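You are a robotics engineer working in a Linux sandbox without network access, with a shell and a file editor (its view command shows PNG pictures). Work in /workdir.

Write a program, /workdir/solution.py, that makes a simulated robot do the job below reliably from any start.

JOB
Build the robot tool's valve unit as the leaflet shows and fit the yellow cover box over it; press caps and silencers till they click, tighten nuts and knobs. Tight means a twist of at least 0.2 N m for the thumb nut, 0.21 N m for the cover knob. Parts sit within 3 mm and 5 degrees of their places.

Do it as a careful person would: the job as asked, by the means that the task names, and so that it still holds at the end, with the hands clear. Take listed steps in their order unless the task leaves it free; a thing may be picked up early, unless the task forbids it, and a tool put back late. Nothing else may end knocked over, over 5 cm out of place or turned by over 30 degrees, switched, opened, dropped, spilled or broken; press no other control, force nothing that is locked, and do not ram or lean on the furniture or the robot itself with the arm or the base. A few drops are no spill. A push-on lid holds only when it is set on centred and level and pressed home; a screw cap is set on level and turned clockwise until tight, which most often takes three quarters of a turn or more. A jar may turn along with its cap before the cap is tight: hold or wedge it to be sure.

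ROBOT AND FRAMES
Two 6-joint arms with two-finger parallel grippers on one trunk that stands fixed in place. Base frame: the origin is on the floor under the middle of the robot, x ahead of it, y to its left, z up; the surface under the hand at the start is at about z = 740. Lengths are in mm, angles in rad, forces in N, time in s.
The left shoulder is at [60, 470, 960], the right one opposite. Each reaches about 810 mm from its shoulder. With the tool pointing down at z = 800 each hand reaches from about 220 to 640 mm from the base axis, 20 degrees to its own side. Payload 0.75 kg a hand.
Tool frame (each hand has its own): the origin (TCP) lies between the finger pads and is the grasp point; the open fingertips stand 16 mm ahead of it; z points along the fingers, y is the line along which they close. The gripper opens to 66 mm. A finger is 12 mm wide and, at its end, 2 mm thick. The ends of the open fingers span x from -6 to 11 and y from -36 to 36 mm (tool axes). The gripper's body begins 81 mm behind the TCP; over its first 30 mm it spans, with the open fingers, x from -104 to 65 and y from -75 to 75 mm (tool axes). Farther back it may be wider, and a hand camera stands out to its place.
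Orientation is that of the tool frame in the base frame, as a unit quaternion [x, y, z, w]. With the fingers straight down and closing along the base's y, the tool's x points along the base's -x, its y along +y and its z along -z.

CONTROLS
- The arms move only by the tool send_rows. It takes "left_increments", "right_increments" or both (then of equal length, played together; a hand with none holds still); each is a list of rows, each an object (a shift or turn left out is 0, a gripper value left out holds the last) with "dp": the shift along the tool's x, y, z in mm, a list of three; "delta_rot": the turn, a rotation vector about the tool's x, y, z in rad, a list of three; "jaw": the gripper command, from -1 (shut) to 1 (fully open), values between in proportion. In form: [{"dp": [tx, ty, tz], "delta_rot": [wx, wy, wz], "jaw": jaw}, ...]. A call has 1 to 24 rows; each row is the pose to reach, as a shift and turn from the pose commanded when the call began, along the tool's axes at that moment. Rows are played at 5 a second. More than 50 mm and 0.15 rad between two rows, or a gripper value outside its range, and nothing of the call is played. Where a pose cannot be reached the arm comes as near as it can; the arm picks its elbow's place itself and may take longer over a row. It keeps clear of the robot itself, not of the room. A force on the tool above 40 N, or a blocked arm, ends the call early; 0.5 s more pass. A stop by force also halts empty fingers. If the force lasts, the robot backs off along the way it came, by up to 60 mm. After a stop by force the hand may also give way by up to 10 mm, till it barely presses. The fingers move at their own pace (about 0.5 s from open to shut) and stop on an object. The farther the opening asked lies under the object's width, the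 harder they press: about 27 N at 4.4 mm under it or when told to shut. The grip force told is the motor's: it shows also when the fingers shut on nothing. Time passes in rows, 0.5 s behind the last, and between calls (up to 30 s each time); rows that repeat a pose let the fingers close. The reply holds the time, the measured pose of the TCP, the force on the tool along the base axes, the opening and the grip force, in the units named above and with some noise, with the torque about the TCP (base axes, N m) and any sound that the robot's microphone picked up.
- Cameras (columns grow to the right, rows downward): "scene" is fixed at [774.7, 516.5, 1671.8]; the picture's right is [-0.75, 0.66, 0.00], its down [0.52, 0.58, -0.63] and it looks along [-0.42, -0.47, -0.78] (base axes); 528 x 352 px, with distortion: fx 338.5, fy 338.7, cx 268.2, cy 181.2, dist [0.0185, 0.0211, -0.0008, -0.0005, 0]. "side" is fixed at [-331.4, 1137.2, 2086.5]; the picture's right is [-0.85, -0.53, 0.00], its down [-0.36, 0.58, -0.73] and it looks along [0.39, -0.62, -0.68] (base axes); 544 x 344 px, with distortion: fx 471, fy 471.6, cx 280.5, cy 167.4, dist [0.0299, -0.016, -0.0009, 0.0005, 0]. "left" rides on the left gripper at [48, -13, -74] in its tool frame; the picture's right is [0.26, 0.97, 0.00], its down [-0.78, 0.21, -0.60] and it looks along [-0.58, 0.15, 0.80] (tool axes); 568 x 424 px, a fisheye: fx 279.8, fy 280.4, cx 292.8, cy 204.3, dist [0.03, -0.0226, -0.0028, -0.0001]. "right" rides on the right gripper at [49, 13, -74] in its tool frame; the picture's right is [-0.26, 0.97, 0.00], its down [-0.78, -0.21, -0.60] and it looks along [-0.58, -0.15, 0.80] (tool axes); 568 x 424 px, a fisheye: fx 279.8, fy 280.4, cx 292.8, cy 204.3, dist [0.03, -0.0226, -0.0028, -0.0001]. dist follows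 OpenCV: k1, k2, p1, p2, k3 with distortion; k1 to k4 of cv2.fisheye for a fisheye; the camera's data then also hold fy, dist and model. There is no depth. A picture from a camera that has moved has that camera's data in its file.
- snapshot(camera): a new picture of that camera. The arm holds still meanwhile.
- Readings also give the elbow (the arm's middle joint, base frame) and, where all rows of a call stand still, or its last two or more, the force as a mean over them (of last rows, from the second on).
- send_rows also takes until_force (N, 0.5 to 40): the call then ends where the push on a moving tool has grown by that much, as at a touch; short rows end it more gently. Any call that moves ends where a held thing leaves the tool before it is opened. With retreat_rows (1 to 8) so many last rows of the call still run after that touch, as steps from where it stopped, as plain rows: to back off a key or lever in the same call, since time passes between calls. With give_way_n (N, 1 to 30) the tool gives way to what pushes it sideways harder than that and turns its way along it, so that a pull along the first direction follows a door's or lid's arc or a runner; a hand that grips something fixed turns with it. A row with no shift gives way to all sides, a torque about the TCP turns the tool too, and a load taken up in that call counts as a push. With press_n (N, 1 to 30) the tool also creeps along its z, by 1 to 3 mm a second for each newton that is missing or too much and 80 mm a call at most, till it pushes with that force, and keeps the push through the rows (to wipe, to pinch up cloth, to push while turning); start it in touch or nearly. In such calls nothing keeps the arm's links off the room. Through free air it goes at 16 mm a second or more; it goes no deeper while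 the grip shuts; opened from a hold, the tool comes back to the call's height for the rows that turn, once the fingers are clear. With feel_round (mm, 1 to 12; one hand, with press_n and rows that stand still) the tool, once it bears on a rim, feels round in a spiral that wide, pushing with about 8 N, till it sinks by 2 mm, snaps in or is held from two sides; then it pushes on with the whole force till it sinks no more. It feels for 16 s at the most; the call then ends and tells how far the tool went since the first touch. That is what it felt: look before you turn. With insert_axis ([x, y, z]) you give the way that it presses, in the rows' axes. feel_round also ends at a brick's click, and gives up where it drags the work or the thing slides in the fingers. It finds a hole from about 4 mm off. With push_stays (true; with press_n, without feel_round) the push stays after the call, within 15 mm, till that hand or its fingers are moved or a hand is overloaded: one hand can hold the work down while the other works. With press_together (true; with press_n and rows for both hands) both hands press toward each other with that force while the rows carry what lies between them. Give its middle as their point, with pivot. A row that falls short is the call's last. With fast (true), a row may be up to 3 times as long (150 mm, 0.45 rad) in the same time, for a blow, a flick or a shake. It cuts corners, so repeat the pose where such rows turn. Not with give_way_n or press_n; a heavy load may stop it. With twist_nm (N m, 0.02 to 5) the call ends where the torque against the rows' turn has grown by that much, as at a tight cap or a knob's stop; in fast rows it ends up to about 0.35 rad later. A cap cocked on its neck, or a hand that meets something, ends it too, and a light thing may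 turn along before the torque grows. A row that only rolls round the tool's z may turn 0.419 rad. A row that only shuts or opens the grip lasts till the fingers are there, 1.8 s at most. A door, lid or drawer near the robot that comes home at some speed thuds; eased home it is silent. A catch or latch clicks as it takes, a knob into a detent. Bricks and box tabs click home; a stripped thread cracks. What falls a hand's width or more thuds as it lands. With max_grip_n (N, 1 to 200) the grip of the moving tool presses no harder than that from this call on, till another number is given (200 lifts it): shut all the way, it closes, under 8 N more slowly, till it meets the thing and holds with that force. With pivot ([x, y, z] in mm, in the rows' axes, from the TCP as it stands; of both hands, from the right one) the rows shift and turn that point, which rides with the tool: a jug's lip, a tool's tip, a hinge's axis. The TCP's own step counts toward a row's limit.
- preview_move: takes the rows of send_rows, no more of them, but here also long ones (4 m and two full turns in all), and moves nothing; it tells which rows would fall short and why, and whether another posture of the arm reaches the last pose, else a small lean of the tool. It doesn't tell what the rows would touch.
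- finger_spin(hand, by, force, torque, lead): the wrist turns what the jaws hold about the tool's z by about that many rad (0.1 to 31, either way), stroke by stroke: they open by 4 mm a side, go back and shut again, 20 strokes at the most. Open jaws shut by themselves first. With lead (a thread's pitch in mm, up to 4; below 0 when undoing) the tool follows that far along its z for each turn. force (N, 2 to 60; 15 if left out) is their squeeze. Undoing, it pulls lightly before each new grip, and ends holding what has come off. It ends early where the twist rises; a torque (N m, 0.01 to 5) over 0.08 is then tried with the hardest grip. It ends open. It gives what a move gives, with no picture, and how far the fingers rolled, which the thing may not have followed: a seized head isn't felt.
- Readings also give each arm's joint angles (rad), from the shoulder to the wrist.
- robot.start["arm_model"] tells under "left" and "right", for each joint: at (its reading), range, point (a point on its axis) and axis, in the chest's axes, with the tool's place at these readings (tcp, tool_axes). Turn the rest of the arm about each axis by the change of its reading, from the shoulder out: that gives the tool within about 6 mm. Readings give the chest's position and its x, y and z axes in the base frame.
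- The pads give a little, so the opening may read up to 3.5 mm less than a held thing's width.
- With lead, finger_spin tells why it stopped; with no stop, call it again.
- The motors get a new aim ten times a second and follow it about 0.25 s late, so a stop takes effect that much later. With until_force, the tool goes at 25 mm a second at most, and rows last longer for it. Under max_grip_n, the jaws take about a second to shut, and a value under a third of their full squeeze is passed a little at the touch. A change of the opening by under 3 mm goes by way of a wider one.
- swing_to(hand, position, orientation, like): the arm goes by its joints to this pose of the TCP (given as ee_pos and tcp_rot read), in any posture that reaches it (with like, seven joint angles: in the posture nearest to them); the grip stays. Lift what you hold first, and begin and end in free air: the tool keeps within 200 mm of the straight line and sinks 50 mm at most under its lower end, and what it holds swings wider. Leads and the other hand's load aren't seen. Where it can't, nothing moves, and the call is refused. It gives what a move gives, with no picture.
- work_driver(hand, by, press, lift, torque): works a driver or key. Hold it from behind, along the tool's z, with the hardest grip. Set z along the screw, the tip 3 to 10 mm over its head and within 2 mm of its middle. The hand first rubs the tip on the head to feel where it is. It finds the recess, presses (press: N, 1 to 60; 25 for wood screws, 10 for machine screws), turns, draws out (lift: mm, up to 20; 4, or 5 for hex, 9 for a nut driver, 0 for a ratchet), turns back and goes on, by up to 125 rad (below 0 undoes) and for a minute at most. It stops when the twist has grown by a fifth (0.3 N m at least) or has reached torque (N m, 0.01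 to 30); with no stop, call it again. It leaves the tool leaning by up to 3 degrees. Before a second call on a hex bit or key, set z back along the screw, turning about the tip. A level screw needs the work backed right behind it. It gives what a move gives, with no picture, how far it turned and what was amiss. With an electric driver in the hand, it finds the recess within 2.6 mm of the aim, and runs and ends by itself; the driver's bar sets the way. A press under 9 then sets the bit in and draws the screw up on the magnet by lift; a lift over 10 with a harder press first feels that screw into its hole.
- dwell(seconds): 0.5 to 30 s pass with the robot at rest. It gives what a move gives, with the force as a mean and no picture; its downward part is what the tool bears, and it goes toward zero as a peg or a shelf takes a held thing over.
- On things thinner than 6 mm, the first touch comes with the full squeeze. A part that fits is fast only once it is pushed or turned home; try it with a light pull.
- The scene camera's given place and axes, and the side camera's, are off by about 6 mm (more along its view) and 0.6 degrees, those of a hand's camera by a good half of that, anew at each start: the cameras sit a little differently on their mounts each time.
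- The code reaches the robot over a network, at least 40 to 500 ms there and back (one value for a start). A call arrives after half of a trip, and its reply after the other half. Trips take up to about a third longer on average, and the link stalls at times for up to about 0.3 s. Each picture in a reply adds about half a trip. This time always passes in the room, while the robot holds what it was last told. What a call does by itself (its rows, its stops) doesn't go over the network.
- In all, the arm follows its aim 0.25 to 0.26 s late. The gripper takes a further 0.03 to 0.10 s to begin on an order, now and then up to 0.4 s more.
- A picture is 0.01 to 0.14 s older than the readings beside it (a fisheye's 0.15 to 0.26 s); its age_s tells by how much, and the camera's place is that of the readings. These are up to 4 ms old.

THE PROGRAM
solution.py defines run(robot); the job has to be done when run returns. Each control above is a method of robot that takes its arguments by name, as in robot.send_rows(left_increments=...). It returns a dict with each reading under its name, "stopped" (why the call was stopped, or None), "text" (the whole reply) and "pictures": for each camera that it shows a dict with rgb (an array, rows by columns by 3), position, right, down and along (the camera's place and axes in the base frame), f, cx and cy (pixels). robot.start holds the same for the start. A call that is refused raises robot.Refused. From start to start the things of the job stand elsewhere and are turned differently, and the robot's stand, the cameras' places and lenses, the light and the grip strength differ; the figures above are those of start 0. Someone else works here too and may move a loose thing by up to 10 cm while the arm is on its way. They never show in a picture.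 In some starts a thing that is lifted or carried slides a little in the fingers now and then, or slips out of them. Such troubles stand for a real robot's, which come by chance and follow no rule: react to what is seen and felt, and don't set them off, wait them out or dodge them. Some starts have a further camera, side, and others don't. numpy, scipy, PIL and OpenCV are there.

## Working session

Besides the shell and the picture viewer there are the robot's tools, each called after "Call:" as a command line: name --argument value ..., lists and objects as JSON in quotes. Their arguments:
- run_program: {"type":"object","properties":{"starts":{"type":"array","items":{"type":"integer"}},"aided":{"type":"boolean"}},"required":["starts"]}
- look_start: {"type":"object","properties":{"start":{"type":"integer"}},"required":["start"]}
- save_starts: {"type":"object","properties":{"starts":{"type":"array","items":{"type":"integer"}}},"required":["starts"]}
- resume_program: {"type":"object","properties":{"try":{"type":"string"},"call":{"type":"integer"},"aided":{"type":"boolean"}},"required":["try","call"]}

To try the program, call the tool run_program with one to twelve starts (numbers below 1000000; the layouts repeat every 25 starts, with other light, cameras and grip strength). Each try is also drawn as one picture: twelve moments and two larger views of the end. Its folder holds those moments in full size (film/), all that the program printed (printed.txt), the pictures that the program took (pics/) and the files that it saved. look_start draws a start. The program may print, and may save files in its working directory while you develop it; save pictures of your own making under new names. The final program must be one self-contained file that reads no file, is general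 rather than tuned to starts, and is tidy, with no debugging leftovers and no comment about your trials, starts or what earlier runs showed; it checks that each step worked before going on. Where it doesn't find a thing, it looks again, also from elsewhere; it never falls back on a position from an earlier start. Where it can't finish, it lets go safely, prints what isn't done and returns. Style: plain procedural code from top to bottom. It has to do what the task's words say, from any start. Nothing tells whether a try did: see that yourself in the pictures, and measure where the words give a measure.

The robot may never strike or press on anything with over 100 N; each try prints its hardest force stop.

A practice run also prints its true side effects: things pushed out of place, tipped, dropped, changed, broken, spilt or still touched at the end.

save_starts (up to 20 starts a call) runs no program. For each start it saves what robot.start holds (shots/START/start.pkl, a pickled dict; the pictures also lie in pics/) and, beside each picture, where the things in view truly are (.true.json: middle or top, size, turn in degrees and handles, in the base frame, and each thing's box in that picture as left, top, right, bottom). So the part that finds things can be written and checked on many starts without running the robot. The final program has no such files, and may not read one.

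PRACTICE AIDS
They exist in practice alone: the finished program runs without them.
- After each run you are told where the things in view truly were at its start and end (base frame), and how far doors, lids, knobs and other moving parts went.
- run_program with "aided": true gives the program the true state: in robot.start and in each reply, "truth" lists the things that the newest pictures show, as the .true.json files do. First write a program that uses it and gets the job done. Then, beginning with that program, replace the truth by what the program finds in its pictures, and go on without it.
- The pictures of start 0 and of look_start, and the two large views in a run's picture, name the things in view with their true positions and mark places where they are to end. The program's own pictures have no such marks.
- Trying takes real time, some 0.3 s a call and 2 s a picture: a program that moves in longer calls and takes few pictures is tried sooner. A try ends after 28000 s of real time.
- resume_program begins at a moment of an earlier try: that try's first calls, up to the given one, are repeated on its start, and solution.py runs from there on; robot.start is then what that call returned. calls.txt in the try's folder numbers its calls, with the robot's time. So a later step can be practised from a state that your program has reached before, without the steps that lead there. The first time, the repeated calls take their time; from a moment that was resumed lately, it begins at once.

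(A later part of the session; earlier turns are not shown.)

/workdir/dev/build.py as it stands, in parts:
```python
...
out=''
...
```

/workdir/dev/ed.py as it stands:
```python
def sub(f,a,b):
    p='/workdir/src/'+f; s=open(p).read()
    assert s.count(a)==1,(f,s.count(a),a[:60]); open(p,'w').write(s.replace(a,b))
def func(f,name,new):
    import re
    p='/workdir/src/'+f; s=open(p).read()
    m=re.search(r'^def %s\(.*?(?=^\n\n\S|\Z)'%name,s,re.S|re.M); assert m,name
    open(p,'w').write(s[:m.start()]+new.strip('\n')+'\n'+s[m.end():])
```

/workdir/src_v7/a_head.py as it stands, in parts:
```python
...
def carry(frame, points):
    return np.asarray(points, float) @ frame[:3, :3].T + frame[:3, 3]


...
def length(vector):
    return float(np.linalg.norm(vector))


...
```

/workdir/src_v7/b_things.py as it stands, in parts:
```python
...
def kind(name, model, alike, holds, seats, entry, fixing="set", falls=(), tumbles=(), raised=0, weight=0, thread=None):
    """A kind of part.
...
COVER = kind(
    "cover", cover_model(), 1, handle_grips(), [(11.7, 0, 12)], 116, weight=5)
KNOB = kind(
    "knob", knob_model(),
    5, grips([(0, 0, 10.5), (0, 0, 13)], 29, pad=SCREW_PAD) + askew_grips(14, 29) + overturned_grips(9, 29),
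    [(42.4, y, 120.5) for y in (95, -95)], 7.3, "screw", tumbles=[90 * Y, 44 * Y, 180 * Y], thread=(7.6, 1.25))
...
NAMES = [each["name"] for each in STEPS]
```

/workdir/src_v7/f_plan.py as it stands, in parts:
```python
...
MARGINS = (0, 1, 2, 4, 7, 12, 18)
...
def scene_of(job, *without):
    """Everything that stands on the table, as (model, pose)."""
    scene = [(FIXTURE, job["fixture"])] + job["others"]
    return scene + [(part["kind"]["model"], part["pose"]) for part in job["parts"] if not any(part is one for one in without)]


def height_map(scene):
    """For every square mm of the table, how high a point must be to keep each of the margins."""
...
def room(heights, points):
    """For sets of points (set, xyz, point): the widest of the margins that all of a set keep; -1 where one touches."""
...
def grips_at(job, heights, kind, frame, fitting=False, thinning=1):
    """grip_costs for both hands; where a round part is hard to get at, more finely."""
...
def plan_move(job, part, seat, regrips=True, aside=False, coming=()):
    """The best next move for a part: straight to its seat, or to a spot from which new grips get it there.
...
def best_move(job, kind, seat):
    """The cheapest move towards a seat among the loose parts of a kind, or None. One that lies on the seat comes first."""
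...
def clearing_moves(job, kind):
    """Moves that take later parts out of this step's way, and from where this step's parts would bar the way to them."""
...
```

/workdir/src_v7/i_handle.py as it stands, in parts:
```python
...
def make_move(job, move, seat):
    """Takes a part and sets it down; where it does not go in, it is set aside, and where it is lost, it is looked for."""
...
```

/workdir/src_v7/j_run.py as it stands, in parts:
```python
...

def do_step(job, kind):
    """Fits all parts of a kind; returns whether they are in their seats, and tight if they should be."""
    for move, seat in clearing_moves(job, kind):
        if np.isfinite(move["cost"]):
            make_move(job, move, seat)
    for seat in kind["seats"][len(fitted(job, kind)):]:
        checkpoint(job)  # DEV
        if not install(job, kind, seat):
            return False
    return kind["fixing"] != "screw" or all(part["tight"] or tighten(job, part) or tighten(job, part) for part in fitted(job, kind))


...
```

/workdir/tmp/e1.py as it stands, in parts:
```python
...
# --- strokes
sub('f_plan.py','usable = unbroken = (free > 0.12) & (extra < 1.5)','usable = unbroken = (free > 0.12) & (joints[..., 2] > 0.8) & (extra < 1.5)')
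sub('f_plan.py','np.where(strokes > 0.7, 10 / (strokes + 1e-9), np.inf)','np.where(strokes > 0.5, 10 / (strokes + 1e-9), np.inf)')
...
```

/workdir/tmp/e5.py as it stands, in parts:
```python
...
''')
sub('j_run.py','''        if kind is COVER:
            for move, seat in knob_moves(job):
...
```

```bash
cd /workdir && cat src/a_head.py src/b_solids.py src/b_things.py
```

```text
"""Builds the valve unit as the leaflet shows it and fits the cover over it.

Every part is modelled as a few convex solids. The hand cameras find parts, the
fixture and the part in the hand by fitting these models to the pictures, so each
move is made relative to what is seen. Lengths are in mm, angles in rad.
"""
import contextlib
import functools
import itertools
import re

import cv2
import numpy as np
from scipy.spatial import ConvexHull
from scipy.spatial.transform import Rotation

cv2.setNumThreads(1)

TABLE_Z = 740.0
TABLE_SPAN = np.array([(-225.0, -635), (490, 635)])  # from the fixture
DEG = np.pi / 180
X, Y, Z = np.eye(3)


# ------------------------------------------------------------------ poses (4 x 4 matrices)

def pose(place=(0, 0, 0), turn=(0, 0, 0)):
    """A pose from a position and a rotation vector or matrix."""
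    turn = np.asarray(turn, float)
    frame = np.eye(4)
    frame[:3, :3] = turn if turn.ndim == 2 else cv2.Rodrigues(turn)[0]
    frame[:3, 3] = place
    return frame


def spin(axis, angle):
    return pose(turn=axis * angle)


def turns_round(count):
    return np.array([spin(Z, k * 2 * np.pi / count) for k in range(count)])


def inverse(frame):
    return pose(-frame[:3, 3] @ frame[:3, :3], frame[:3, :3].T)


def carry(frame, points):
    return np.asarray(points, float) @ frame[:3, :3].T + frame[:3, 3]


def turn_of(frame):
    return Rotation.from_matrix(frame[:3, :3]).as_rotvec()


def shifted(frame, shift):
    return pose(frame[:3, 3] + shift, frame[:3, :3])


def turned(frame, turn, pivot):
    """The pose after a turn (rotation vector) about a point."""
    return pose(pivot, turn) @ pose(-np.asarray(pivot, float)) @ frame


def gaps(frames):
    """Shifts and small turns by which poses differ from no move."""
    skew = frames[..., :3, :3] - np.swapaxes(frames[..., :3, :3], -1, -2)
    return np.concatenate([frames[..., :3, 3], skew[..., [2, 0, 1], [1, 2, 0]] / 2], -1)


def length(vector):
    return float(np.linalg.norm(vector))


def unit(vectors):
    return vectors / (np.linalg.norm(vectors, axis=-1, keepdims=True) + 1e-12)


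def wrap(angle):
    return (angle + np.pi) % (2 * np.pi) - np.pi


def angle_between(one, other):
    return float(np.arccos(np.clip(unit(one) @ unit(other), -1, 1)))


def about(axis, angles):
    """Rotation matrices about the x (0), y (1) or z (2) axis."""
    one, two = (axis + 1) % 3, (axis + 2) % 3
    turns = np.zeros(np.shape(angles) + (3, 3))
    turns[..., axis, axis] = 1
    turns[..., one, one] = turns[..., two, two] = np.cos(angles)
    turns[..., two, one] = np.sin(angles)
    turns[..., one, two] = -turns[..., two, one]
    return turns


def tool_pose(place, yaw=0.0, tilt=0.0):
    """Fingers down, turned about the vertical, then tilted towards the way the camera faces."""
    return pose(place, about(2, yaw) @ about(1, -tilt) @ np.diag([-1.0, 1, -1]))


# ------------------------------------------------------------------ models of the things

TABLE, BLACK, METAL, MIRROR, WHITE, RED, ORANGE, BRASS, GREEN, YELLOW, NAVY, BLUE, HOLE, BORE, OTHER = range(15)


def solid(corners, paint, edged=True, creased=True, mark=False):
    """A convex solid with points along its edges. A mark is only painted on, as a hole is."""
    corners = np.asarray(corners, float)
    hull = ConvexHull(corners)
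    _, first, face = np.unique(np.round(hull.equations, 3) + 0.0, axis=0, return_index=True, return_inverse=True)
    planes, face = hull.equations[first], face.ravel()
    samples = []
    for one, others in enumerate(hull.neighbors):
        for opposite, other in enumerate(others):
            if face[one] < face[other]:
                a, b = np.delete(hull.simplices[one], opposite)
                count = max(1, round(length(corners[a] - corners[b]) / 2.5))
                samples += [(a, b, face[one], face[other], (k + 0.5) / count) for k in range(count)]
    samples = np.array(samples)
    ends, faces, share = samples[:, :2].astype(int), samples[:, 2:4].astype(int), samples[:, 4:]
    way = corners[ends[:, 1]] - corners[ends[:, 0]]
    middle = (corners.min(0) + corners.max(0)) / 2
    return dict(corners=corners, planes=planes, paint=paint, edged=edged, mark=mark, middle=middle,
                radius=np.linalg.norm(corners - middle, axis=1).max(), faces=faces,
                ends=ends, share=share,  # DEV
                points=corners[ends[:, 0]] + share * way, ways=unit(way),
                sharp=creased & ((planes[faces[:, 0], :3] * planes[faces[:, 1], :3]).sum(1) < 0.55))


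def box(xs, ys, zs, paint, **more):
    return solid(list(itertools.product(xs, ys, zs)), paint, **more)


def rounded(xs, ys, zs, radius, paint):
    """A box with rounded upright and upper edges."""
    ways = unit(np.array([way for way in itertools.product((0, 1), repeat=3) if any(way)]))
    corners = [np.array([x, y, zs[1]]) + np.sign([x, y, 1]) * radius * (ways - 1) for x in xs for y in ys]
    corners = np.concatenate(corners)
    return solid(np.concatenate([corners, corners * (1, 1, 0) + (0, 0, zs[0])]), paint)


def lathe(profile, paint, at=(0, 0, 0), turn=(0, 0, 0), sides=20, **more):
    """A round solid from (radius, height) pairs."""
    angles = np.arange(sides) * 2 * np.pi / sides
    grow = 2 / (1 + np.cos(np.pi / sides))
    rings = [(grow * r * np.cos(a), grow * r * np.sin(a), z) for r, z in profile for a in angles]
    return solid(carry(pose(at, turn), rings), paint, **more)


def hole(radius, at, paint=HOLE, turn=(0, 0, 0)):
    return lathe([(radius, -0.02), (radius, 0.02)], paint, at, turn, sides=12, mark=True)


def skin(model, spacing):
    """Points spread over the faces of a model, with their normals, paints and areas."""
    rows = []
    for piece in model:
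        hull = ConvexHull(piece["corners"])
        a, b, c = np.moveaxis(piece["corners"][hull.simplices], 1, 0)
        areas = np.cumsum(np.linalg.norm(np.cross(b - a, c - a), axis=1) / 2)
        count = max(6, int(areas[-1] / spacing ** 2))
        steps = (np.arange(count) + 0.5) / count * areas[-1]
        face = np.searchsorted(areas, steps)
        out = np.sqrt((areas[face] - steps) / np.diff(areas, prepend=0)[face])[:, None]
        across = (np.arange(count) * 0.618034 % 1)[:, None]
        points = a[face] + out * ((1 - across) * b[face] + across * c[face] - a[face])
        normals = hull.equations[face, :3]
        probes = points + 0.05 * normals
        bare = np.ones(count, bool)
        for other in model:
            bare &= (probes @ other["planes"][:, :3].T + other["planes"][:, 3]).max(1) > 0.4 * (other["mark"] and not piece["mark"])
        rows.append(np.c_[points, normals, np.full((count, 2), (piece["paint"], areas[-1] / count))][bare])
    rows = np.concatenate(rows)
    return dict(points=rows[:, :3], normals=rows[:, 3:6], paints=rows[:, 6].astype(int), areas=rows[:, 7])

def fingers(width):
    """The two fingers in the tool frame, at an opening."""
    model = []
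    for side in (1, -1):
        corners = [(-1.8, 0.3, 16), (8.2, 0.3, 16), (-1.8, 2.1, 16), (8.2, 2.1, 16),
                   (19.9, 4.4, -42), (19.9, 27, -42), (-27.4, 7.3, -57), (-27.4, 24, -57)]
        near, far = side * (width / 2 + 4), side * (width / 2 + 26)
        model += [solid([(x, side * (y + width / 2), z) for x, y, z in corners], BLACK, creased=False),
                  lathe([(12, near), (12, far)], BLACK, (20, 0, -53), -X * np.pi / 2, sides=10, edged=False),
                  box((-29, 26), (near, far), (-85, -55), BLACK, edged=False)]
    return model


def hand_points(opening):
    """Points all over the hand in the tool frame; its body is taken a little larger than it is."""
    tips = fingers(opening)[::3]
    body = [box((-34, 32), (-79, 79), (-104, -77), BLACK), box((-38, 38), (-40, 40), (-235, -104), BLACK),
            box((-108, -38), (-38, 38), (-150, -101), BLACK), box((32, 67), (-28, 28), (-102, -72), BLACK),
            box((-31, 34), (-opening / 2 - 29, opening / 2 + 29), (-77, -42), BLACK)]
    return np.concatenate([piece["points"] for piece in tips] + [skin(tips, 4.5)["points"], skin(body, 8)["points"]]
                          + [piece["points"][::3] for piece in body])


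def fixture_model():
    """The base with the manifold, from the middle of its foot; the hoses are on the -x side."""
    model = [box((-102.1, 101.8), (-134.5, 134.5), (1, 11.3), NAVY),
             box((-53.8, 83.5), (-109.3, 109.3), (11.3, 28.4), METAL),
             box((-35.4, 66.1), (-86.7, 86.7), (28.4, DECK), BLUE)]
    for side in (1, -1):
        model += [hole(3.75, (x, side * y, DECK)) for x in (-16.6, 15.4) for y in (16, 48)]
        model += [hole(4.3, (50.3, side * 32, DECK)),
                  lathe([(2.9, DECK), (2.9, 91.4), (1.9, 92.4)], METAL, (-16.6, side * 76, 0), sides=10),
                  lathe([(3.8, 28.4), (3.8, 126.8), (2.8, 127.8)], METAL, (42.4, side * 95, 0), sides=10)]
        model += [lathe([(5.2, 11.3), (5.2, 13.6)], WHITE, (x, side * 126.4, 0), sides=10) for x in (-91.7, 92.9)]
    for y in (-24, 0, 24):
        model += [lathe([(3.7, -89), (3.7, -50)], RED, (0, y, 38.6), Y * np.pi / 2, sides=8),
                  lathe([(5, -50), (5, -35.4)], BRASS, (0, y, 38.6), Y * np.pi / 2, sides=6, edged=False)]
    return model


def block_model(paint):
    body = [box((-26.5, 26.5), (-10.65, 10.65), (8.7, 35.5), paint)]
    return body + [lathe([(2, 0), (3, 1.5), (3, 8.7)], BRASS, (x, 0, 0), sides=10) for x in (-16, 16)]


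def valve_model():
    return (block_model(METAL) + [box((-26.5, -20.9), (y - 0.04, y + 0.04), (12.6, 31.8), BLACK, mark=True) for y in (-10.65, 10.65)]
            + [box((-26.54, -26.46), (-10.65, 10.65), (12.6, 31.8), BLACK, mark=True), hole(4, (-26.8, 0, 22), BLUE, Y * np.pi / 2),
               lathe([(4.3, 35.5), (4.3, 66.7), (2.9, 68.1)], METAL, (STEM, 0, 0), sides=16)])


def knob_model():
    flanks = ((-17, 14.2), (-6, 15.5), (6, 15.5), (17, 14.2))
    rim = [(r * np.cos((lobe + a) * DEG), r * np.sin((lobe + a) * DEG), z)
           for lobe in range(0, 360, 72) for a, r in flanks for z in (7, 18.4)]
    return [solid(rim, BLACK), lathe([(7, 0), (7, 7)], BLACK, edged=False), hole(4.2, (0, 0, 18.4)), hole(4.2, (0, 0, 0))]


def cover_model():
    model = [rounded((-74.6, 74.6), (-114.7, 114.7), (0, 108.4), 4, YELLOW),
             box((-74.65, -74.55), (-41.5, 41.5), (0, 39.5), OTHER, mark=True),
             box((-60.6, -43.3), (-39.7, 39.7), (108.38, 108.42), BLACK, mark=True),
             lathe([(5.45, -42), (5.45, 42)], BLACK, (0, 0, 142.5), X * np.pi / 2, sides=10)]
    for side in (1, -1):
        model += [hole(5.2, (30.3, side * 95, 108.4)), lathe([(5.45, 108.4), (5.45, 134.5)], BLACK, (0, side * 50, 0), sides=10)]
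    return model


DECK, STEM = 48.0, 13.2
FIXTURE = fixture_model()
RACK = ([box((-40.4, 40.4), (-131, 131), (0, 11.8), WHITE)] + [hole(4, (0, y, 11.8)) for y in (-70, -110)]
        + [hole(3.4, (x, y, 11.8)) for x in (-16, 16) for y in (-29.8, 14.3, 58.4, 102.5)])
BAR_REST = [box((-19, 19), (y - 6, y + 6), (-12, 0.5), METAL) for y in (-51, 51)] + [box((-9, 9), (-45, 45), (-12, -9), WHITE)]
LEAFLET = [solid([(x, y, z) for y in (-210, 210) for x, z in ((0, 0), (138, 283), (240, 0))], WHITE)]
UNEXPLORED = [box((-260, 520), (-700, 700), (0, 152), OTHER),
              solid([(x, y, z) for y in (-350, 310) for x, z in ((215, 0), (353, 290), (540, 290), (540, 0))], OTHER)]
UPPER_LIMB, LOWER_LIMB = [box((-55, 115), (-55, 55), (0, 350), OTHER)], [box((-55, 55), (-55, 55), (-40, 345), OTHER)]
WHOLE_HAND = [box((-50, 75), (-85, 85), (-240, 20), OTHER), box((-115, -50), (-45, 45), (-160, -90), OTHER)]
ROBOT_BASE = ([box((-200, 180), (-690, 690), (770, 830), BLACK)]
              + [lathe([(95, 830), (60, 1000)], BLACK, (60, y, 0), sides=8) for y in (-470, 470)])

PAD, SCREW_PAD, HANDLE_PAD = np.array([(3.0, 0, 11), (0, 0, 11), (2, 0, 3)])
TILTS = (0, 8, 16, 24, 30, 35, 40, 45, 50, 55, 60, 65, 75, 90, 105, 120, 130, 135, 140, 160, 180)


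def grips(points, width, yaws=(0,), cost=0.0, most=65, pad=PAD, roll=(0, 0, 0), fits=True):
    """Ways to hold a part: the pads' middle on one of the points, the best first, at all tilts about the closing line.

    roll turns them all (a rotation vector in degrees). A grip that fits will do for the seat; the others only move the part about.
    """
    tilts = sorted({sign * tilt for tilt in TILTS for sign in (1, -1) if tilt <= most})
    return [dict(tool=pose(point, np.radians(roll)) @ tool_pose((0, 0, 0), yaw * DEG, tilt * DEG) @ pose(-pad),
                 width=width, cost=cost + 0.5 * rank, fits=fits)
            for rank, point in enumerate(points) for yaw in yaws for tilt in tilts]


def overturned_grips(height, width, yaws=(0,)):
    """Grips from the side and from below, which turn a part back that lies upside down."""
    return [grip for grip in grips([(0, 0, height)], width, yaws, 0.5, 180, fits=False) if grip["tool"][2, 2] > -0.3]


def askew_grips(height, width):
    """Grips with the closing line aslant, for a round part that no level grip gets at."""
    return [grip for roll in (-22, -12, 12, 22) for grip in grips([(0, 0, height)], width, cost=1, most=50, roll=roll * X, fits=False)]


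def handle_grips():
    """Grips on the cover's handle, from all sides from which the open hand clears the box."""
    planes = cover_model()[0]["planes"]
    every = [grip for roll in range(-42, 43, 14) for grip in grips([(0, 0, 142.5)], 11, (90, 270), pad=HANDLE_PAD, roll=roll * Y)]
    return [grip for grip in every if (carry(grip["tool"], hand_points(27)) @ planes[:, :3].T + planes[:, 3]).max(1).min() > 4]


def kind(name, model, alike, holds, seats, entry, fixing="set", falls=(), tumbles=(), raised=0, weight=0, thread=None):
    """A kind of part.

    alike: how often it looks the same in a full turn. entry: how far above its seat it first touches.
    falls: the turns, in degrees, by which it may lie fallen over; tumbles: further ones after a drop.
    raised: the height of its own stand. weight: in N, where it is enough to bend the arm.
    thread: how deep it screws down, and its pitch.
    """
    corners = np.concatenate([piece["corners"] for piece in model])
    lying = [shifted(fallen, Z * (0.3 - carry(fallen, corners)[:, 2].min())) for fallen in (pose(turn=turn * DEG) for turn in (*falls, *tumbles))]
    return dict(name=name, model=model, turns=turns_round(alike),
                round=alike > 2, grips=holds, seats=[pose(seat) for seat in seats], entry=entry, fixing=fixing,
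                approach=1.1 * entry + 22, weight=weight, thread=thread,
                rests=[pose(Z * raised)] * (raised > 0) + [np.eye(4)] + lying[:len(falls)], lying=lying,
                corners=corners, middle=(corners.min(0) + corners.max(0)) / 2,
                skin=skin(model, np.ptp(corners, axis=0).max() ** 0.7 / 3.6))


VALVE_TOP = DECK + 28
STEMS = [(STEM - 0.6, y) for y in (48, 16, -48)]
SILENCER = kind(
    "silencer",
    [lathe([(2.2, 0), (3.4, 2), (3.4, 10.5)], BRASS, sides=12), lathe([(8.85, 10.5), (8.85, 14.8)], BRASS),
     lathe([(7.7, 14.8), (6.9, 36), (5.9, 37)], ORANGE)],
    24, grips([(0, 0, 24), (0, 0, 29)], 15, most=120) + overturned_grips(21, 15)
    + grips([(0, 0, 18.5)], 37, (0, 180), 3, 0, roll=90 * X, fits=False),
    [(50.3, y, DECK - 10) for y in (32, -32)], 10, "click", [95 * Y], [180 * Y])
VALVE = kind(
    "valve", valve_model(),
    1, grips([(0, 0, 30), (-12, 0, 30), (12, 0, 30)], 22, (0, 180)) + grips([(0, 0, 27), (0, 0, 31)], 54, (90, 270), 0.2, 120)
    + grips([(STEM, 0, 54)], 8.6, range(0, 360, 30), 2, fits=False)
    + [grip for roll in (90, -90) for grip in grips([(-3, 0, 22)], 27, (0, 180), 1.5, roll=roll * X, fits=False)],
    [(-0.6, y, DECK - 8) for y in (48, 16, -48)], 8, falls=[90 * X, -90 * X, 70 * X, -70 * X], tumbles=[turn * Y for turn in (90, -90, 46, -46, -138)])
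BLOCK = kind(
    "blanking block", block_model(GREEN),
    2, grips([(0, 0, 30), (-12, 0, 30), (12, 0, 30)], 22) + grips([(0, 0, 27), (0, 0, 31)], 54, (90,), 0.2, 120)
    + overturned_grips(20, 54, (90,)),
    [(-0.6, -16, DECK - 8)], 8, falls=[90 * X], tumbles=[90 * Y, 46 * Y, 180 * Y])
BAR = kind(
    "clamp bar", [box((-8.85, 8.85), (-85.6, 85.6), (0.8, 8), BLACK)] + [hole(3.55, (0, y, 8)) for y in (-76, 76)],
    2, grips([(0, y, 7) for y in (0, -16, 16)], 18, (90,), most=45), [(-16.6, 0, VALVE_TOP)], 92.4 - VALVE_TOP, raised=12)
NUT = kind(
    "thumb nut",
    [lathe([(12.3, 5), (12.1, 15)], BRASS, sides=24), lathe([(6, 0), (6, 5)], BRASS, edged=False),
     hole(3.2, (0, 0, 15)), hole(3.2, (0, 0, 0))],
    24, grips([(0, 0, 9), (0, 0, 11)], 26, pad=SCREW_PAD) + askew_grips(11, 26) + overturned_grips(6.5, 26),
    [(-16.6, y, VALVE_TOP + 8) for y in (76, -76)], 92.4 - VALVE_TOP - 8, "screw", tumbles=[90 * Y, 45 * Y, 180 * Y], thread=(6.1, 1.0))
COIL = kind(
    "coil",
    [lathe([(12.8, 0), (12.8, 24)], BLACK, sides=24), lathe([(12.9, 7.4), (12.9, 16)], MIRROR, sides=24),
     hole(4.65, (0, 0, 24)), hole(4.65, (0, 0, 0))],
    24, grips([(0, 0, 15), (0, 0, 19)], 26, most=120) + grips([(0, 0, 12)], 24, (0, 180), 2, 0, roll=90 * X, fits=False),
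    [(x, y, VALVE_TOP) for x, y in STEMS], 32, falls=[90 * Y])
CAP = kind(
    "cap", [lathe([(8.7, 0), (8.7, 10.5), (6.9, 12)], RED), hole(4.6, (0, 0, 0), BORE)],
    24, grips([(0, 0, 8), (0, 0, 10)], 18) + overturned_grips(3.5, 18),
    [(x, y, VALVE_TOP + 24) for x, y in STEMS], 8, "click", tumbles=[90 * Y, 180 * Y])
COVER = kind(
    "cover", cover_model(), 1, handle_grips(), [(11.7, 0, 12)], 116, weight=5)
KNOB = kind(
    "knob", knob_model(),
    5, grips([(0, 0, 10.5), (0, 0, 13)], 29, pad=SCREW_PAD) + askew_grips(14, 29) + overturned_grips(9, 29),
    [(42.4, y, 120.5) for y in (95, -95)], 7.3, "screw", tumbles=[90 * Y, 44 * Y, 180 * Y], thread=(7.6, 1.25))
STEPS = (SILENCER, VALVE, BLOCK, BAR, NUT, COIL, CAP, COVER, KNOB)
NAMES = [each["name"] for each in STEPS]
```

```bash
cd /workdir && cat src/e_arm.py
```

```text
# ------------------------------------------------------------------ the arms' geometry and its calibration

HANDS, SIDE = ("left", "right"), dict(left=1, right=-1)
SHOULDER = dict(left=np.array([60.0, 470, 960]), right=np.array([60.0, -470, 960]))
UPPER_ARM, FOREARM, HAND_LENGTH = np.array([60.0, 0, 300]), 300.0, 199.7
JOINT_LOW = np.array([-2.6, -1.2, 0.36, -1.5, 0.12, -2.95])
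JOINT_HIGH = np.array([2.6, 1.2217, 3.0, 1.5, 2.17, 2.95])
LONGEST_LEVER = 640.0

# What an arm's readings may be off by: six joints, the camera's shift and turn, the shoulder's shift and lean.
ERROR_SPREAD = np.array([1.0 * DEG] * 3 + [2.5 * DEG] * 3 + [2.0, 2.0, 3.0] + [0.35 * DEG] * 3 + [4.5, 2.5, 1.2] + [0.3 * DEG] * 2)


def other_hand(hand):
    return HANDS[hand == "left"]


def tool_at(hand, joints):
    """The tool's pose as the robot reads it at these joint angles."""
    upper = about(2, joints[..., 0]) @ about(1, joints[..., 1])
    fore = upper @ about(1, joints[..., 2])
    frames = np.zeros(joints.shape[:-1] + (4, 4))
    frames[..., :3, :3] = fore @ about(2, joints[..., 3]) @ about(1, joints[..., 4]) @ about(2, joints[..., 5])
    frames[..., :3, 3] = SHOULDER[hand] + upper @ UPPER_ARM + FOREARM * fore[..., 2] + HAND_LENGTH * frames[..., :3, 2]
    frames[..., 3, 3] = 1
    return frames


def joints_at(hand, frames):
    """The joint angles for tool poses as read; too far away, the elbow comes out straight."""
    wrist = frames[..., :3, 3] - HAND_LENGTH * frames[..., :3, 2] - SHOULDER[hand]
    upper, crook = length(UPPER_ARM), np.arctan2(UPPER_ARM[0], UPPER_ARM[2])
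    bend = np.arccos(np.clip(((wrist ** 2).sum(-1) - upper ** 2 - FOREARM ** 2) / (2 * upper * FOREARM), -1, 1))
    swing = np.arctan2(wrist[..., 1], wrist[..., 0])
    lean = (np.arctan2(np.hypot(wrist[..., 0], wrist[..., 1]), wrist[..., 2])
            - np.arctan2(FOREARM * np.sin(bend), upper + FOREARM * np.cos(bend)))
    rest = np.swapaxes(about(2, swing) @ about(1, lean + bend), -1, -2) @ frames[..., :3, :3]
    return np.stack([swing, lean - crook, bend + crook, np.arctan2(rest[..., 1, 2], rest[..., 0, 2]),
                     np.arccos(np.clip(rest[..., 2, 2], -1, 1)), np.arctan2(rest[..., 2, 1], -rest[..., 2, 0])], -1)


def stand_of(arm):
    shoulder, errors = SHOULDER[arm["hand"]], arm["errors"]
    return pose(shoulder + errors[12:15], (errors[15], errors[16], 0)) @ pose(-shoulder)


def mount_of(arm):
    return arm["mount"] @ pose(arm["errors"][6:9], arm["errors"][9:12])


def tool_of(arm, joints=None):
    """Where the tool truly is, now or at these joint readings."""
    return stand_of(arm) @ tool_at(arm["hand"], (arm["joints"] if joints is None else joints) + arm["errors"][:6])


def joints_for(arm, frames):
    """The joint readings at which the tool truly has these poses."""
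    return joints_at(arm["hand"], inverse(stand_of(arm)) @ np.asarray(frames)) - arm["errors"][:6]


def load_of(arm):
    return arm["held"]["kind"]["weight"] if arm["held"] else 0


def slack(arm, frames):
    """By how many rad tool poses keep off the nearest joint limit; below zero they are out of reach.

    A load needs a well bent elbow, else the joints' friction reads as a force that stops the arm,
    and it must stay near enough to the shoulder to be lifted.
    """
    joints = joints_for(arm, frames)
    straightest = JOINT_LOW[2] - min(arm["errors"][2], 0) + 0.12 * load_of(arm)
    free = np.minimum(np.minimum(joints - JOINT_LOW, JOINT_HIGH - joints).min(-1), joints[..., 2] - straightest)
    lever = np.linalg.norm(np.asarray(frames)[..., :2, 3] - SHOULDER[arm["hand"]][:2], axis=-1)
    return np.minimum(free, (LONGEST_LEVER - lever) / 500) if load_of(arm) else free


def sighting(found, view, centre, floor):
    """What a fit says of the camera's pose, with its weight; centre is where the fit's leeway was set."""
    blur = np.diag(np.repeat(floor, 3) ** 2)
    return dict(joints=view["joints"], seen=inverse(view["pose"]) @ found["pose"] @ centre, centre=centre,
                weight=np.linalg.cholesky(np.linalg.inv(found["doubt"] + blur)))


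def misfits(arm, place):
    """For each of an arm's sightings, how badly it agrees with the arm's errors and this place of the fixture."""
    mount = mount_of(arm)
    rows = [gaps(inverse(sight["centre"]) @ mount @ sight["seen"]) @ sight["weight"] for sight in arm["finger_sights"]]
    if arm["sights"]:
        joints, seen, weight = (np.array([sight[key] for sight in arm["sights"]]) for key in ("joints", "seen", "weight"))
        fixture = pose((place[0], place[1], TABLE_Z), Z * place[2]) @ arm["sights"][0]["centre"]
        rows += list(np.einsum("ni,nij->nj", gaps(inverse(fixture) @ tool_of(arm, joints) @ mount @ seen), weight))
    return np.reshape(rows, (-1, 6))


def calibrate(job):
    """Finds both arms' errors and the fixture's place from all sightings."""
    size = len(ERROR_SPREAD)
    spread = np.concatenate([ERROR_SPREAD, ERROR_SPREAD, (40, 40, 0.12 * DEG)])
    expected = np.concatenate([np.zeros(2 * size), job["fixture_guess"][:2], [0]])
    values = np.concatenate([job["left"]["errors"], job["right"]["errors"], job["fixture"][:2, 3], turn_of(job["fixture"])[2:]])
    for tolerance in (1e3, 20, 5, 5):
        normal, pull = np.diag(spread ** -2.0), (values - expected) / spread ** 2
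        for first, hand in zip((0, size), HANDS):
            own = np.r_[first:first + size, 2 * size:2 * size + 3]
            tried = np.array([misfits(dict(job[hand], errors=each[:size]), each[size:])
                              for each in np.vstack([values[own], values[own] + np.diag(spread[own] / 1000)])])
            weight = np.repeat(1 / (1 + (tried[0] ** 2).sum(1) / tolerance ** 2), 6)
            slope = (tried[1:] - tried[0]).reshape(size + 3, -1) * 1000 / spread[own, None]
            normal[np.ix_(own, own)] += (slope * weight) @ slope.T
            pull[own] += slope @ (weight * tried[0].ravel())
        values = values - np.linalg.solve(normal, pull)
    job["left"]["errors"], job["right"]["errors"] = values[:size], values[size:2 * size]
    job["fixture"] = pose((values[-3], values[-2], TABLE_Z), Z * values[-1])


# ------------------------------------------------------------------ moving

OPEN = 66.0
STIFFNESS = np.array([250e3, 250e3, 250e3, 80e3, 80e3, 80e3])  # N mm per rad
OWN_WEIGHT = np.array([0, 10, 6, 1.6, 1.6, 0])  # N at the tool that would bend each joint as the arm's own weight does


class Slipped(Exception):
    """The part has left the fingers."""


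def read_pose(reply, hand):
    return pose(reply[hand + "_ee_pos"], Rotation.from_quat(reply[hand + "_tcp_rot"]).as_matrix())


def camera_pose(picture):
    axes = np.array([picture["right"], picture["down"], picture["along"]]).T
    return pose(picture["position"], Rotation.from_matrix(axes).as_matrix())


def new_arm(start, hand):
    read = read_pose(start, hand)
    return dict(hand=hand, joints=joints_at(hand, read), command=joints_at(hand, read), unsure=1.0,
                errors=np.zeros(len(ERROR_SPREAD)), mount=inverse(read) @ camera_pose(start["pictures"][hand]),
                sights=[], finger_sights=[], opening=OPEN, width=OPEN, held=None, table=None, parked=False)


def joint_play(joints):
    """How far the command has to lead each joint before its friction yields."""
    load = 0.55 * np.sin(joints[1] + 0.2) + 0.45 * np.sin(joints[1] + joints[2])
    return np.array([2.6, 3.5 + 11.5 * max(load, 0.2), 8.0, 3.3, 3.6, 3.2]) / 1000


def joint_give(arm, joints, push):
    """How far the command has to lead each joint for the tool to carry its load and push down with a force."""
    levers = (tool_at(arm["hand"], joints) - tool_at(arm["hand"], joints + 1e-4 * np.eye(6)))[:, 2, 3] / 1e-4
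    return (push - OWN_WEIGHT - load_of(arm)) * levers / STIFFNESS


def send(job, arm, steps, **options):
    """Plays rows with one hand and notes where the arms have got to."""
    rows = [dict(dp=step[:3, 3].tolist(), delta_rot=turn_of(step).tolist(), jaw=2 * arm["opening"] / OPEN - 1) for step in steps]
    reply = job["robot"].send_rows(**{arm["hand"] + "_increments": rows}, **options)
    for hand in HANDS:
        job[hand].update(joints=joints_at(hand, read_pose(reply, hand)), width=reply[hand + "_width"])
    trace_call(job, arm, reply, options, len(rows))  # DEV
    for sound in re.findall("snap|pop", reply["text"].partition("heard:")[2]):
        job["clicked"] = sound == "snap"
    reply["short"] = bool(reply["stopped"]) or "out of reach" in reply["text"]
    if reply["short"]:
        arm.update(command=arm["joints"] + (0 if reply["stopped"] else joint_give(arm, arm["joints"], 0)),
                   unsure=0.5 if "torque grew" in reply["text"] else 5.0)
    if arm["held"] and arm["opening"] == 0 and arm["width"] < arm["held"]["width"] - 4.5:
        raise Slipped
    return reply


def set_fingers(job, arm, opening):
    arm["opening"] = opening
    arm["side"] = np.zeros(6)  # DEV
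    send(job, arm, [np.eye(4)])


def rows_between(hand, start, aim, most_turn):
    """Joint angles from a start on to an aim, in steps that one row each can take."""
    for count in itertools.count(1):
        joints = np.linspace(start, aim, count + 1)
        frames = tool_at(hand, joints)
        steps = gaps(np.linalg.inv(frames[:-1]) @ frames[1:]).reshape(-1, 2, 3)
        if (np.linalg.norm(steps, axis=2) < (45, most_turn)).all() and abs(aim - start).max() < 0.7 * count:
            return list(joints[1:])


def play(job, arm, path, opening=None, push=None, **options):
    """Sends the tool along true poses, leading each joint by its play so that it keeps to them.

    push: with how many N it bears down, at all poses or at each. Without it the tool is taken to end in
    free air, and where the joints come to rest there tells how far the command has drifted.
    """
    hand, start = arm["hand"], arm["joints"]
    goals = np.clip(np.unwrap(np.vstack([start, joints_for(arm, path)]), axis=0)[1:], JOINT_LOW - 0.03, JOINT_HIGH)
    arm["opening"] = arm["opening"] if opening is None else opening
    arm["goal"] = path[-1]  # DEV
    last, side, commands = start + joint_give(arm, start, 0), np.zeros(6), [arm["command"]]
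    for joints, force in zip(goals, np.broadcast_to(0 if push is None else push, len(path))):
        bent = joints + joint_give(arm, joints, force)
        side, last = np.clip(side + (bent - last) / 0.001, -1, 1), bent
        commands += rows_between(hand, commands[-1], bent + side * joint_play(joints), 0.38 if options.get("fast") else 0.135)
    text = ""
    for first in range(0, len(commands) - 1, 24):
        some = np.array(commands[first:first + 25])
        arm["command"] = some[-1]
        arm["side"] = side * (push is None) * (first + 25 >= len(commands))  # DEV
        reply = send(job, arm, inverse(tool_at(hand, some[0])) @ tool_at(hand, some[1:]), **options)
        text += reply["text"]
        if reply["short"]:
            return dict(reply, text=text)
    arm["unsure"] += 0.03 + (length(goals[-1] - start) / 0.6) ** 2
    if push is None:
        arm["unsure"] /= 1 + arm["unsure"]
        arm["command"] = arm["command"] - arm["unsure"] * np.clip(goals[-1] - arm["joints"], -0.06, 0.06) * (abs(side) > 0.9)
    return dict(reply, text=text)


def between(arm, start, goal, pace=32.0):
    """Poses on the way to a goal, with all joints turning evenly."""
    ends = joints_for(arm, [start, goal])
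    fine = tool_of(arm, np.linspace(*ends, 21))
    steps = gaps(np.linalg.inv(fine[:-1]) @ fine[1:]).reshape(-1, 2, 3)
    count = int(20 * (np.linalg.norm(steps, axis=2) / (pace, 0.11)).max()) + 1
    return list(tool_of(arm, np.linspace(*ends, count + 1)[1:]))


def straight(start, goal, pace):
    """Poses on the straight line to a goal nearby."""
    shift, turn = goal[:3, 3] - start[:3, 3], turn_of(goal @ inverse(start))
    count = int(max(length(shift) / pace, length(turn) / 0.08)) + 1
    return [shifted(turned(start, share * turn, start[:3, 3]), share * shift) for share in np.arange(1, count + 1) / count]


def within_reach(arm, frame, margin=0.04):
    """The pose drawn in or pushed out as far as it takes to be reached."""
    out = unit((frame[:3, 3] - SHOULDER[arm["hand"]]) * (1, 1, 0))
    shifts = sorted(range(-200, 120, 8), key=abs)
    frames = np.array([shifted(frame, out * shift) for shift in shifts])
    return frames[np.argmax(np.minimum(slack(arm, frames), margin))]


def table_span(job):
    return np.maximum(job["fixture"][:2, 3] + TABLE_SPAN, (185, -np.inf))


def look(job, arm):
    """A new picture of a hand's camera, placed by the calibration."""
    picture = job["robot"].snapshot(camera=arm["hand"])["pictures"][arm["hand"]]
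    arm["joints"] = joints_at(arm["hand"], camera_pose(picture) @ inverse(arm["mount"]))
    view = make_view(picture, tool_of(arm) @ mount_of(arm), table_span(job), arm["table"])
    view.update(joints=arm["joints"], hand=arm["hand"], width=arm["width"], other_joints=job[other_hand(arm["hand"])]["joints"])
    arm["table"] = view["table"]
    trace_picture(job, arm, picture, view)  # DEV
    return view


def own_fingers(job, view):
    return fingers(round(view["width"])), view["pose"] @ inverse(mount_of(job[view["hand"]]))
```

```bash
cd /workdir && cat dev/ed.py && cat dev/ov.sh && cat dev/ov.py 2>/dev/null | head -80; cat dev/dry.py
```

```text
def sub(f,a,b):
    p='/workdir/src/'+f; s=open(p).read()
    assert s.count(a)==1,(f,s.count(a),a[:60]); open(p,'w').write(s.replace(a,b))
def func(f,name,new):
    import re
    p='/workdir/src/'+f; s=open(p).read()
    m=re.search(r'^def %s\(.*?(?=^\n\n\S|\Z)'%name,s,re.S|re.M); assert m,name
    open(p,'w').write(s[:m.start()]+new.strip('\n')+'\n'+s[m.end():])
#!/bin/bash
# overview of a run: plans and events
for r in "$@"; do echo "=== $r"; awk '/^  #/{n=substr($1,2)+0} /^== plan/{s=$0; sub(/== plan /,"",s); gsub(/  */," ",s); sub(/\] [0-9.]* [0-9.]* stroke/,"] s",s); gsub(/\. /," ",s); gsub(/\.\]/,"]",s); printf "\n#%d %s", n, s} /LOST|SLIPPED|no route/{printf " %s", $1} /rub_in/{printf " rub"} /stopped in row/&&!/torque grew/{printf " STOP"} /out of reach/{printf " OOR"} /pulled up/{printf " pull%s",$4} /^   stroke/{printf " %s%s",$5,($3=="True"?"T":"")} /^   miss/{printf " m%s",$2} /heard:/{h=$0; sub(/.*heard: */,"",h); printf " <%s>", substr(h,1,12)}' /workdir/runs/$r/trace.txt | grep -iE "${G:-.}" | cut -c1-${W:-250}; done
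import sys,os,pickle,time,numpy as np
sys.path.insert(0,'/workdir'); os.chdir('/workdir/tmp')
import solution as S
from solution import *
ONLY=os.environ.get('ONLY'); out=[]
def play(job,arm,path,opening=None,push=None,**o):
    s=S.slack(arm,np.array(path)).min()
    if s<-0.02: out.append('OOR%.2f:%s'%(s,sys._getframe(1).f_code.co_name))
    j=S.joints_for(arm,np.array(path))
    if arm['held'] and arm['held']['kind'] is COVER:
        t=max(angle_between((p@arm['held']['in_hand'])[:3,2],Z) for p in path)/DEG
        if t>8: out.append('swing%.0f'%t)
        job['elbow']=min(job.get('elbow',9),j[:,2].min())
    arm['joints']=arm['command']=np.clip(j[-1],JOINT_LOW,JOINT_HIGH)
    if opening is not None: arm['opening']=arm['width']=opening
    return dict(short=False,stopped=None,text='snap')
def set_fingers(job,arm,o): arm['opening']=o; arm['width']=o or job['mv']['width']
def sight_held(job,view,arm): arm['held']['pose']=tool_of(arm)@arm['held']['in_hand']
def trace_move(m):
    m['arm']['_']=0; JOB['mv']=m; p=m['part']; g=m['grip']
    out.append('| %s%s %s%.0f>%.0f%s(%.1f)'%(p['kind']['name'][-4:],'L' if p['pose'][2,2]<.9 else '',m['arm']['hand'][0],angle_between((p['pose']@g)[:3,2],-Z)/DEG,angle_between((m['seat']@g)[:3,2],-Z)/DEG,('s%.0f'%(m['stroke']/DEG) if m['stroke'] else '') if m['final'] else '@%d,%d'%tuple(m['seat'][:2,3]),m['cost']))
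def say(*a):
    if 'no route' in str(a[0]): out.append('NOROUTE:'+sys._getframe(2).f_code.co_name)
def screw_down(job,part): part['tight']=True
for k,v in dict(play=play,set_fingers=set_fingers,sight_held=sight_held,trace_move=trace_move,say=say,screw_down=screw_down,look=lambda *a:None,sight_part=lambda *a:True,fixture_shift=lambda *a:np.eye(4),sits_right=lambda *a:True,start_thread=lambda *a:True,push_in=lambda *a:True,checkpoint=lambda j:0).items(): setattr(S,k,v)
def load(s):
    global JOB
    JOB=job=unstrip(pickle.load(open(f'found_{s}.pkl','rb')))
    for h in HANDS: job[h].update(parked=True,joints=joints_for(job[h],PARKED[h]),held=None,width=66,opening=66)
    job['clicked']=True; return job
if __name__=='__main__':
  for s in map(int,sys.argv[1:]):
    job=load(s); t0=time.time(); out.clear()
    for k in STEPS:
        if ONLY and not any(o in k['name'] for o in ONLY.split(',')):
            for p,seat in zip([p for p in job['parts'] if p['kind'] is k],k['seats']):
                if STEPS.index(k)<max(i for i,q in enumerate(STEPS) if any(o in q['name'] for o in ONLY.split(','))): p.update(pose=job['fixture']@seat,placed=True)
            continue
        if not ONLY or k is COVER:
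            for m,seat in S.clearing_moves(job,k):
                if np.isfinite(m['cost']): S.make_move(job,m,seat)
                else: out.append('NOASIDE')
        for seat in k['seats']:
            if not S.install(job,k,seat): out.append('FAILED '+k['name'])
    txt=' '.join(out).split('| ')
    if not ONLY: txt=[t for t in txt if any(c in t for c in('@','NO','OOR','FAIL','swing')) or t and float(t.split('(')[1].split(')')[0])>5]
    print(s,job['fixture'][:2,3].round(),'| '.join(txt),'elbow %.2f'%job.get('elbow',0),'%.0fs'%(time.time()-t0),flush=True)
```

```bash
cd /workdir && for r in runs/02[2-7]_start*; do n=$(basename $r); G="LOST|SLIP" W=200 dev/ov.sh $n | tr '\n' '|' | cut -c1-420; echo; done
```

```text
=== 022_start304|

=== 023_start300|

=== 024_start316|

=== 025_start400|#524 knob left cost 5.2 final w 29 tilt 8>8 [230 -60 740] [426 44 860] s 150 SLIPPED STOP LOST 0.6 1.1 1.7 2.3 2.9 3.4 4.0 4.6 5.2 5.7 6.3 6.9 7.1 7.4 7.6T 7.7T|

=== 025_start401|#100 valve left cost 0.8 final w 54 tilt 8>8 [411 413 740] [435 113 780] s 0 SLIPPED STOP LOST|#511 cover right cost 10.9 REGRIP w 11 tilt 0>0 [ 534 -331 740] [270 -60 747] s 0 SLIPPED STOP LOST|

=== 025_start402|#164 thumb nut left cost 3.1 final w 26 tilt 16>16 [526 76 740] [367 127 824] s 330 STOP SLIPPED LOST|#188 thumb nut left cost 2.9 final w 26 tilt 8>8 [508 82 740] [367 127 824] s 300 pull11.0 SLIPPED LOST|#229 thumb nut left cost 2.9 final w 26 tilt 8>8 [502 89 740] [367 127 824] s 300 SLIPPED LOST|#261 thumb nut left cost 2.8 final w 26 tilt 8>8 [510 98 740] [367 127 824] s 300 pull11.4 pull11.9 SL

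=== 025_start405|#46 silencer left cost 0.7 final w 15 tilt 8>8 [340 313 740] [483 82 778] s 0 STOP <thud> SLIPPED LOST|#518 cover right cost 12.3 REGRIP w 11 tilt 0>0 [ 520 -324 740] [ 270 -110 747] s 0 LOST|

=== 025_start406|

=== 025_start412|

=== 025_start413|

=== 025_start416|#119 valve left cost 8.6 REGRIP w 22 tilt 24>24 [596 103 740] [290 -10 740] s 0 SLIPPED STOP LOST|#144 valve left cost 7.8 REGRIP w 54 tilt 30>30 [596 106 740] [270 50 740] s 0 SLIPPED STOP LOST|#486 coil left cost 3.0 final w 26 tilt 24>24 [244 401 740] [447 -48 816] s 0 STOP SLIPPED LOST|#568 cap right cost 1.6 final w 18 tilt 8>8 [235 1 740] [447 -48 840] s 0 LOST|#634 cover right cost 7.8 final w

=== 025_start418|#457 cap left cost 1.0 final w 18 tilt 0>0 [245 280 740] [457 151 840] s 0 LOST|

=== 025_start419|#583 cover right cost 25.1 REGRIP w 11 tilt 30>30 [ 610 -315 740] [ 270 -170 740] s 0 STOP SLIPPED LOST|#624 cover left cost 12.3 final w 11 tilt 40>40 [ 270 -140 747] [445 100 752] s 0 STOP STOP STOP no SLIPPED STOP STOP no STOP LOST|

=== 025_start421|#426 coil left cost 0.9 final w 26 tilt 8>8 [407 454 740] [443 66 816] s 0 STOP SLIPPED LOST|

=== 025_start422|

=== 026_start402|

=== 027_start503|

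=== 027_start504|#63 silencer left cost 0.9 final w 15 tilt 16>16 [614 255 740] [490 33 778] s 0 SLIPPED STOP LOST|#162 valve right cost 7.7 final w 54 tilt 50>40 [250 -80 751] [439 17 780] s 0 STOP SLIPPED LOST|#523 coil left cost 0.9 final w 26 tilt 8>8 [413 505 740] [453 49 816] s 0 SLIPPED STOP LOST|

=== 027_start507|

=== 027_start508|#751 knob right cost 2.8 final w 29 tilt 0>0 [290 -30 740] [ 475 -146 860] s 300 LOST|

=== 027_start509|

=== 027_start510|#75 silencer left cost 7.1 final w 15 tilt 50>45 [280 50 750] [480 -32 778] s 0 STOP <thud> SLIPPED LOST|#621 knob left cost 4.8 final w 29 tilt 8>8 [290 -30 740] [473 95 860] s 150 pull0.4 1.0 1.6 2.1 2.6 3.1 3.6 4.2 4.7 5.2 5.7 6.2 6.8 7.1 7.4 7.6 7.7T 7.8T LOST|

=== 027_start511|

=== 027_start514|#397 coil left cost 1.5 final w 26 tilt 16>16 [375 336 740] [444 17 816] s 0 STOP <thud> SLIPPED LOST|#513 cover right cost 13.4 REGRIP w 11 tilt 0>0 [ 463 -408 740] [ 440 -280 740] s 0 STOP SLIPPED LOST|#582 knob left cost 5.0 final w 29 tilt 8>8 [240 -60 740] [474 96 860] s 150 pull0.7 1.0 1.6 2.1 2.6 3.1 3.6 4.2 4.7 5.2 5.7 6.2 6.8 7.1 7.4 7.6 7.9T 8.0T LOST|

=== 027_start515|

=== 027_start517|#275 thumb nut right cost 11.5 REGRIP w 26 tilt 40>40 [589 -16 740] [ 270 -250 740] s 0 LOST|

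=== 027_start520|#626 knob right cost 2.7 final w 29 tilt 0>0 [ 324 -216 740] [424 -96 860] s 300 LOST|

=== 027_start523|
```

```bash
cd /workdir && python - <<'E'
exec(open('dev/ed.py').read())
func('f_plan.py','clearing_moves','''
def clearing_move(job, kind, cleared):
    """A move that takes a later part out of this step's way, or from where this step's parts would bar the way to it; else None."""
    later = [part for part in job["parts"] if NAMES.index(part["kind"]["name"]) > NAMES.index(kind["name"])]
    fitted, halts = [(kind["model"], job["fixture"] @ seat) for seat in kind["seats"]], []
    if kind is COVER:
        move = best_move(dict(job, parts=[part for part in job["parts"] if part["kind"] is not KNOB]), kind, kind["seats"][0])
        halts = [(kind["model"], frame) for frame in move["halts"]] if move else []
    for part in later:
        if (length((part["pose"] - job["fixture"])[:2, 3]) < 270 or halts) and not any(part is each for each in cleared):
            heights = height_map(scene_of(job, part))
            then = grips_at(job, np.maximum(heights, height_map(fitted)), part["kind"], part["pose"])["cost"].min()
            barred = then > 4 and then > grips_at(job, heights, part["kind"], part["pose"])["cost"].min() + 2
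            if barred or room(height_map(halts), carry(part["pose"], part["kind"]["corners"] + 30 * Z).T[None])[0] < MARGINS[-1]:
                move = plan_move(job, part, part["kind"]["seats"][0], aside=True, coming=fitted + halts)
                if np.isfinite(move["cost"]):
                    return move
    return None
''')
sub('j_run.py','''    for move, seat in clearing_moves(job, kind):
        if np.isfinite(move["cost"]):
            make_move(job, move, seat)
''','''    clear_way(job, kind)
''')
sub('j_run.py','''def do_step(job, kind):''','''def clear_way(job, kind):
    """Sets later parts aside where this step would leave them out of reach, trying again where a move fails."""
    cleared = []
    for _ in range(8):
        move = clearing_move(job, kind, cleared)
        if move is None:
            break
        make_move(job, move, move["part"]["kind"]["seats"][0])
        if move["part"]["pose"] is move["seat"]:
            cleared.append(move["part"])


def do_step(job, kind):''')
s=open('dev/dry.py').read()
s=s.replace('''            for m,seat in S.clearing_moves(job,k):
                if np.isfinite(m['cost']): S.make_move(job,m,seat)
                else: out.append('NOASIDE')
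''','''            S.clear_way(job,k)
''')
open('dev/dry.py','w').write(s)
E
python dev/build.py && (ONLY=cover,knob python dev/dry.py 10 14 8 & ONLY=cover,knob python dev/dry.py 24 3 13; wait)
```

```text
2161 lines
10 [430.   1.] | knob r40>40@240,-60(13.1) | over r0>0@430,-279(13.0) | over r37>37(7.6) | knob l8>8s165(4.5) | knob r0>0s300(3.0) elbow 1.02 25s
24 [434. -50.] | knob r8>8@250,9(13.3) | over r0>0@320,-329(10.3) | over r33>33(4.9) | knob l24>24s120(7.3) | knob r8>8s300(3.0) elbow 1.14 34s
14 [430.   1.] | knob l40>40@359,200(13.9) | over r0>0@429,-280(13.4) | over r37>37(7.7) | knob l8>8s150(4.5) | knob r24>24s165(6.4) elbow 1.02 25s
3 [428.   0.] | knob r0>0@240,0(9.1) | over r0>0@439,-290(12.8) | over r37>37(7.6) | knob l0>0s300(2.8) | knob r8>8s150(5.0) elbow 1.04 32s
8 [431. -51.] | knob r27>27@240,0(25.1) | knob l45>45@390,150(17.8) | over r35>35(6.0) | knob l24>24s120(7.4) | knob r0>0s300(2.9) elbow 1.01 26s
13 [482. 103.] | knob l41>41@310,229(16.8) | over r0>0@269,-40(11.3) | over l33>33(6.2) | knob l0>0s300(2.3) | knob r45>45s90(12.7) elbow 1.12 22s
```

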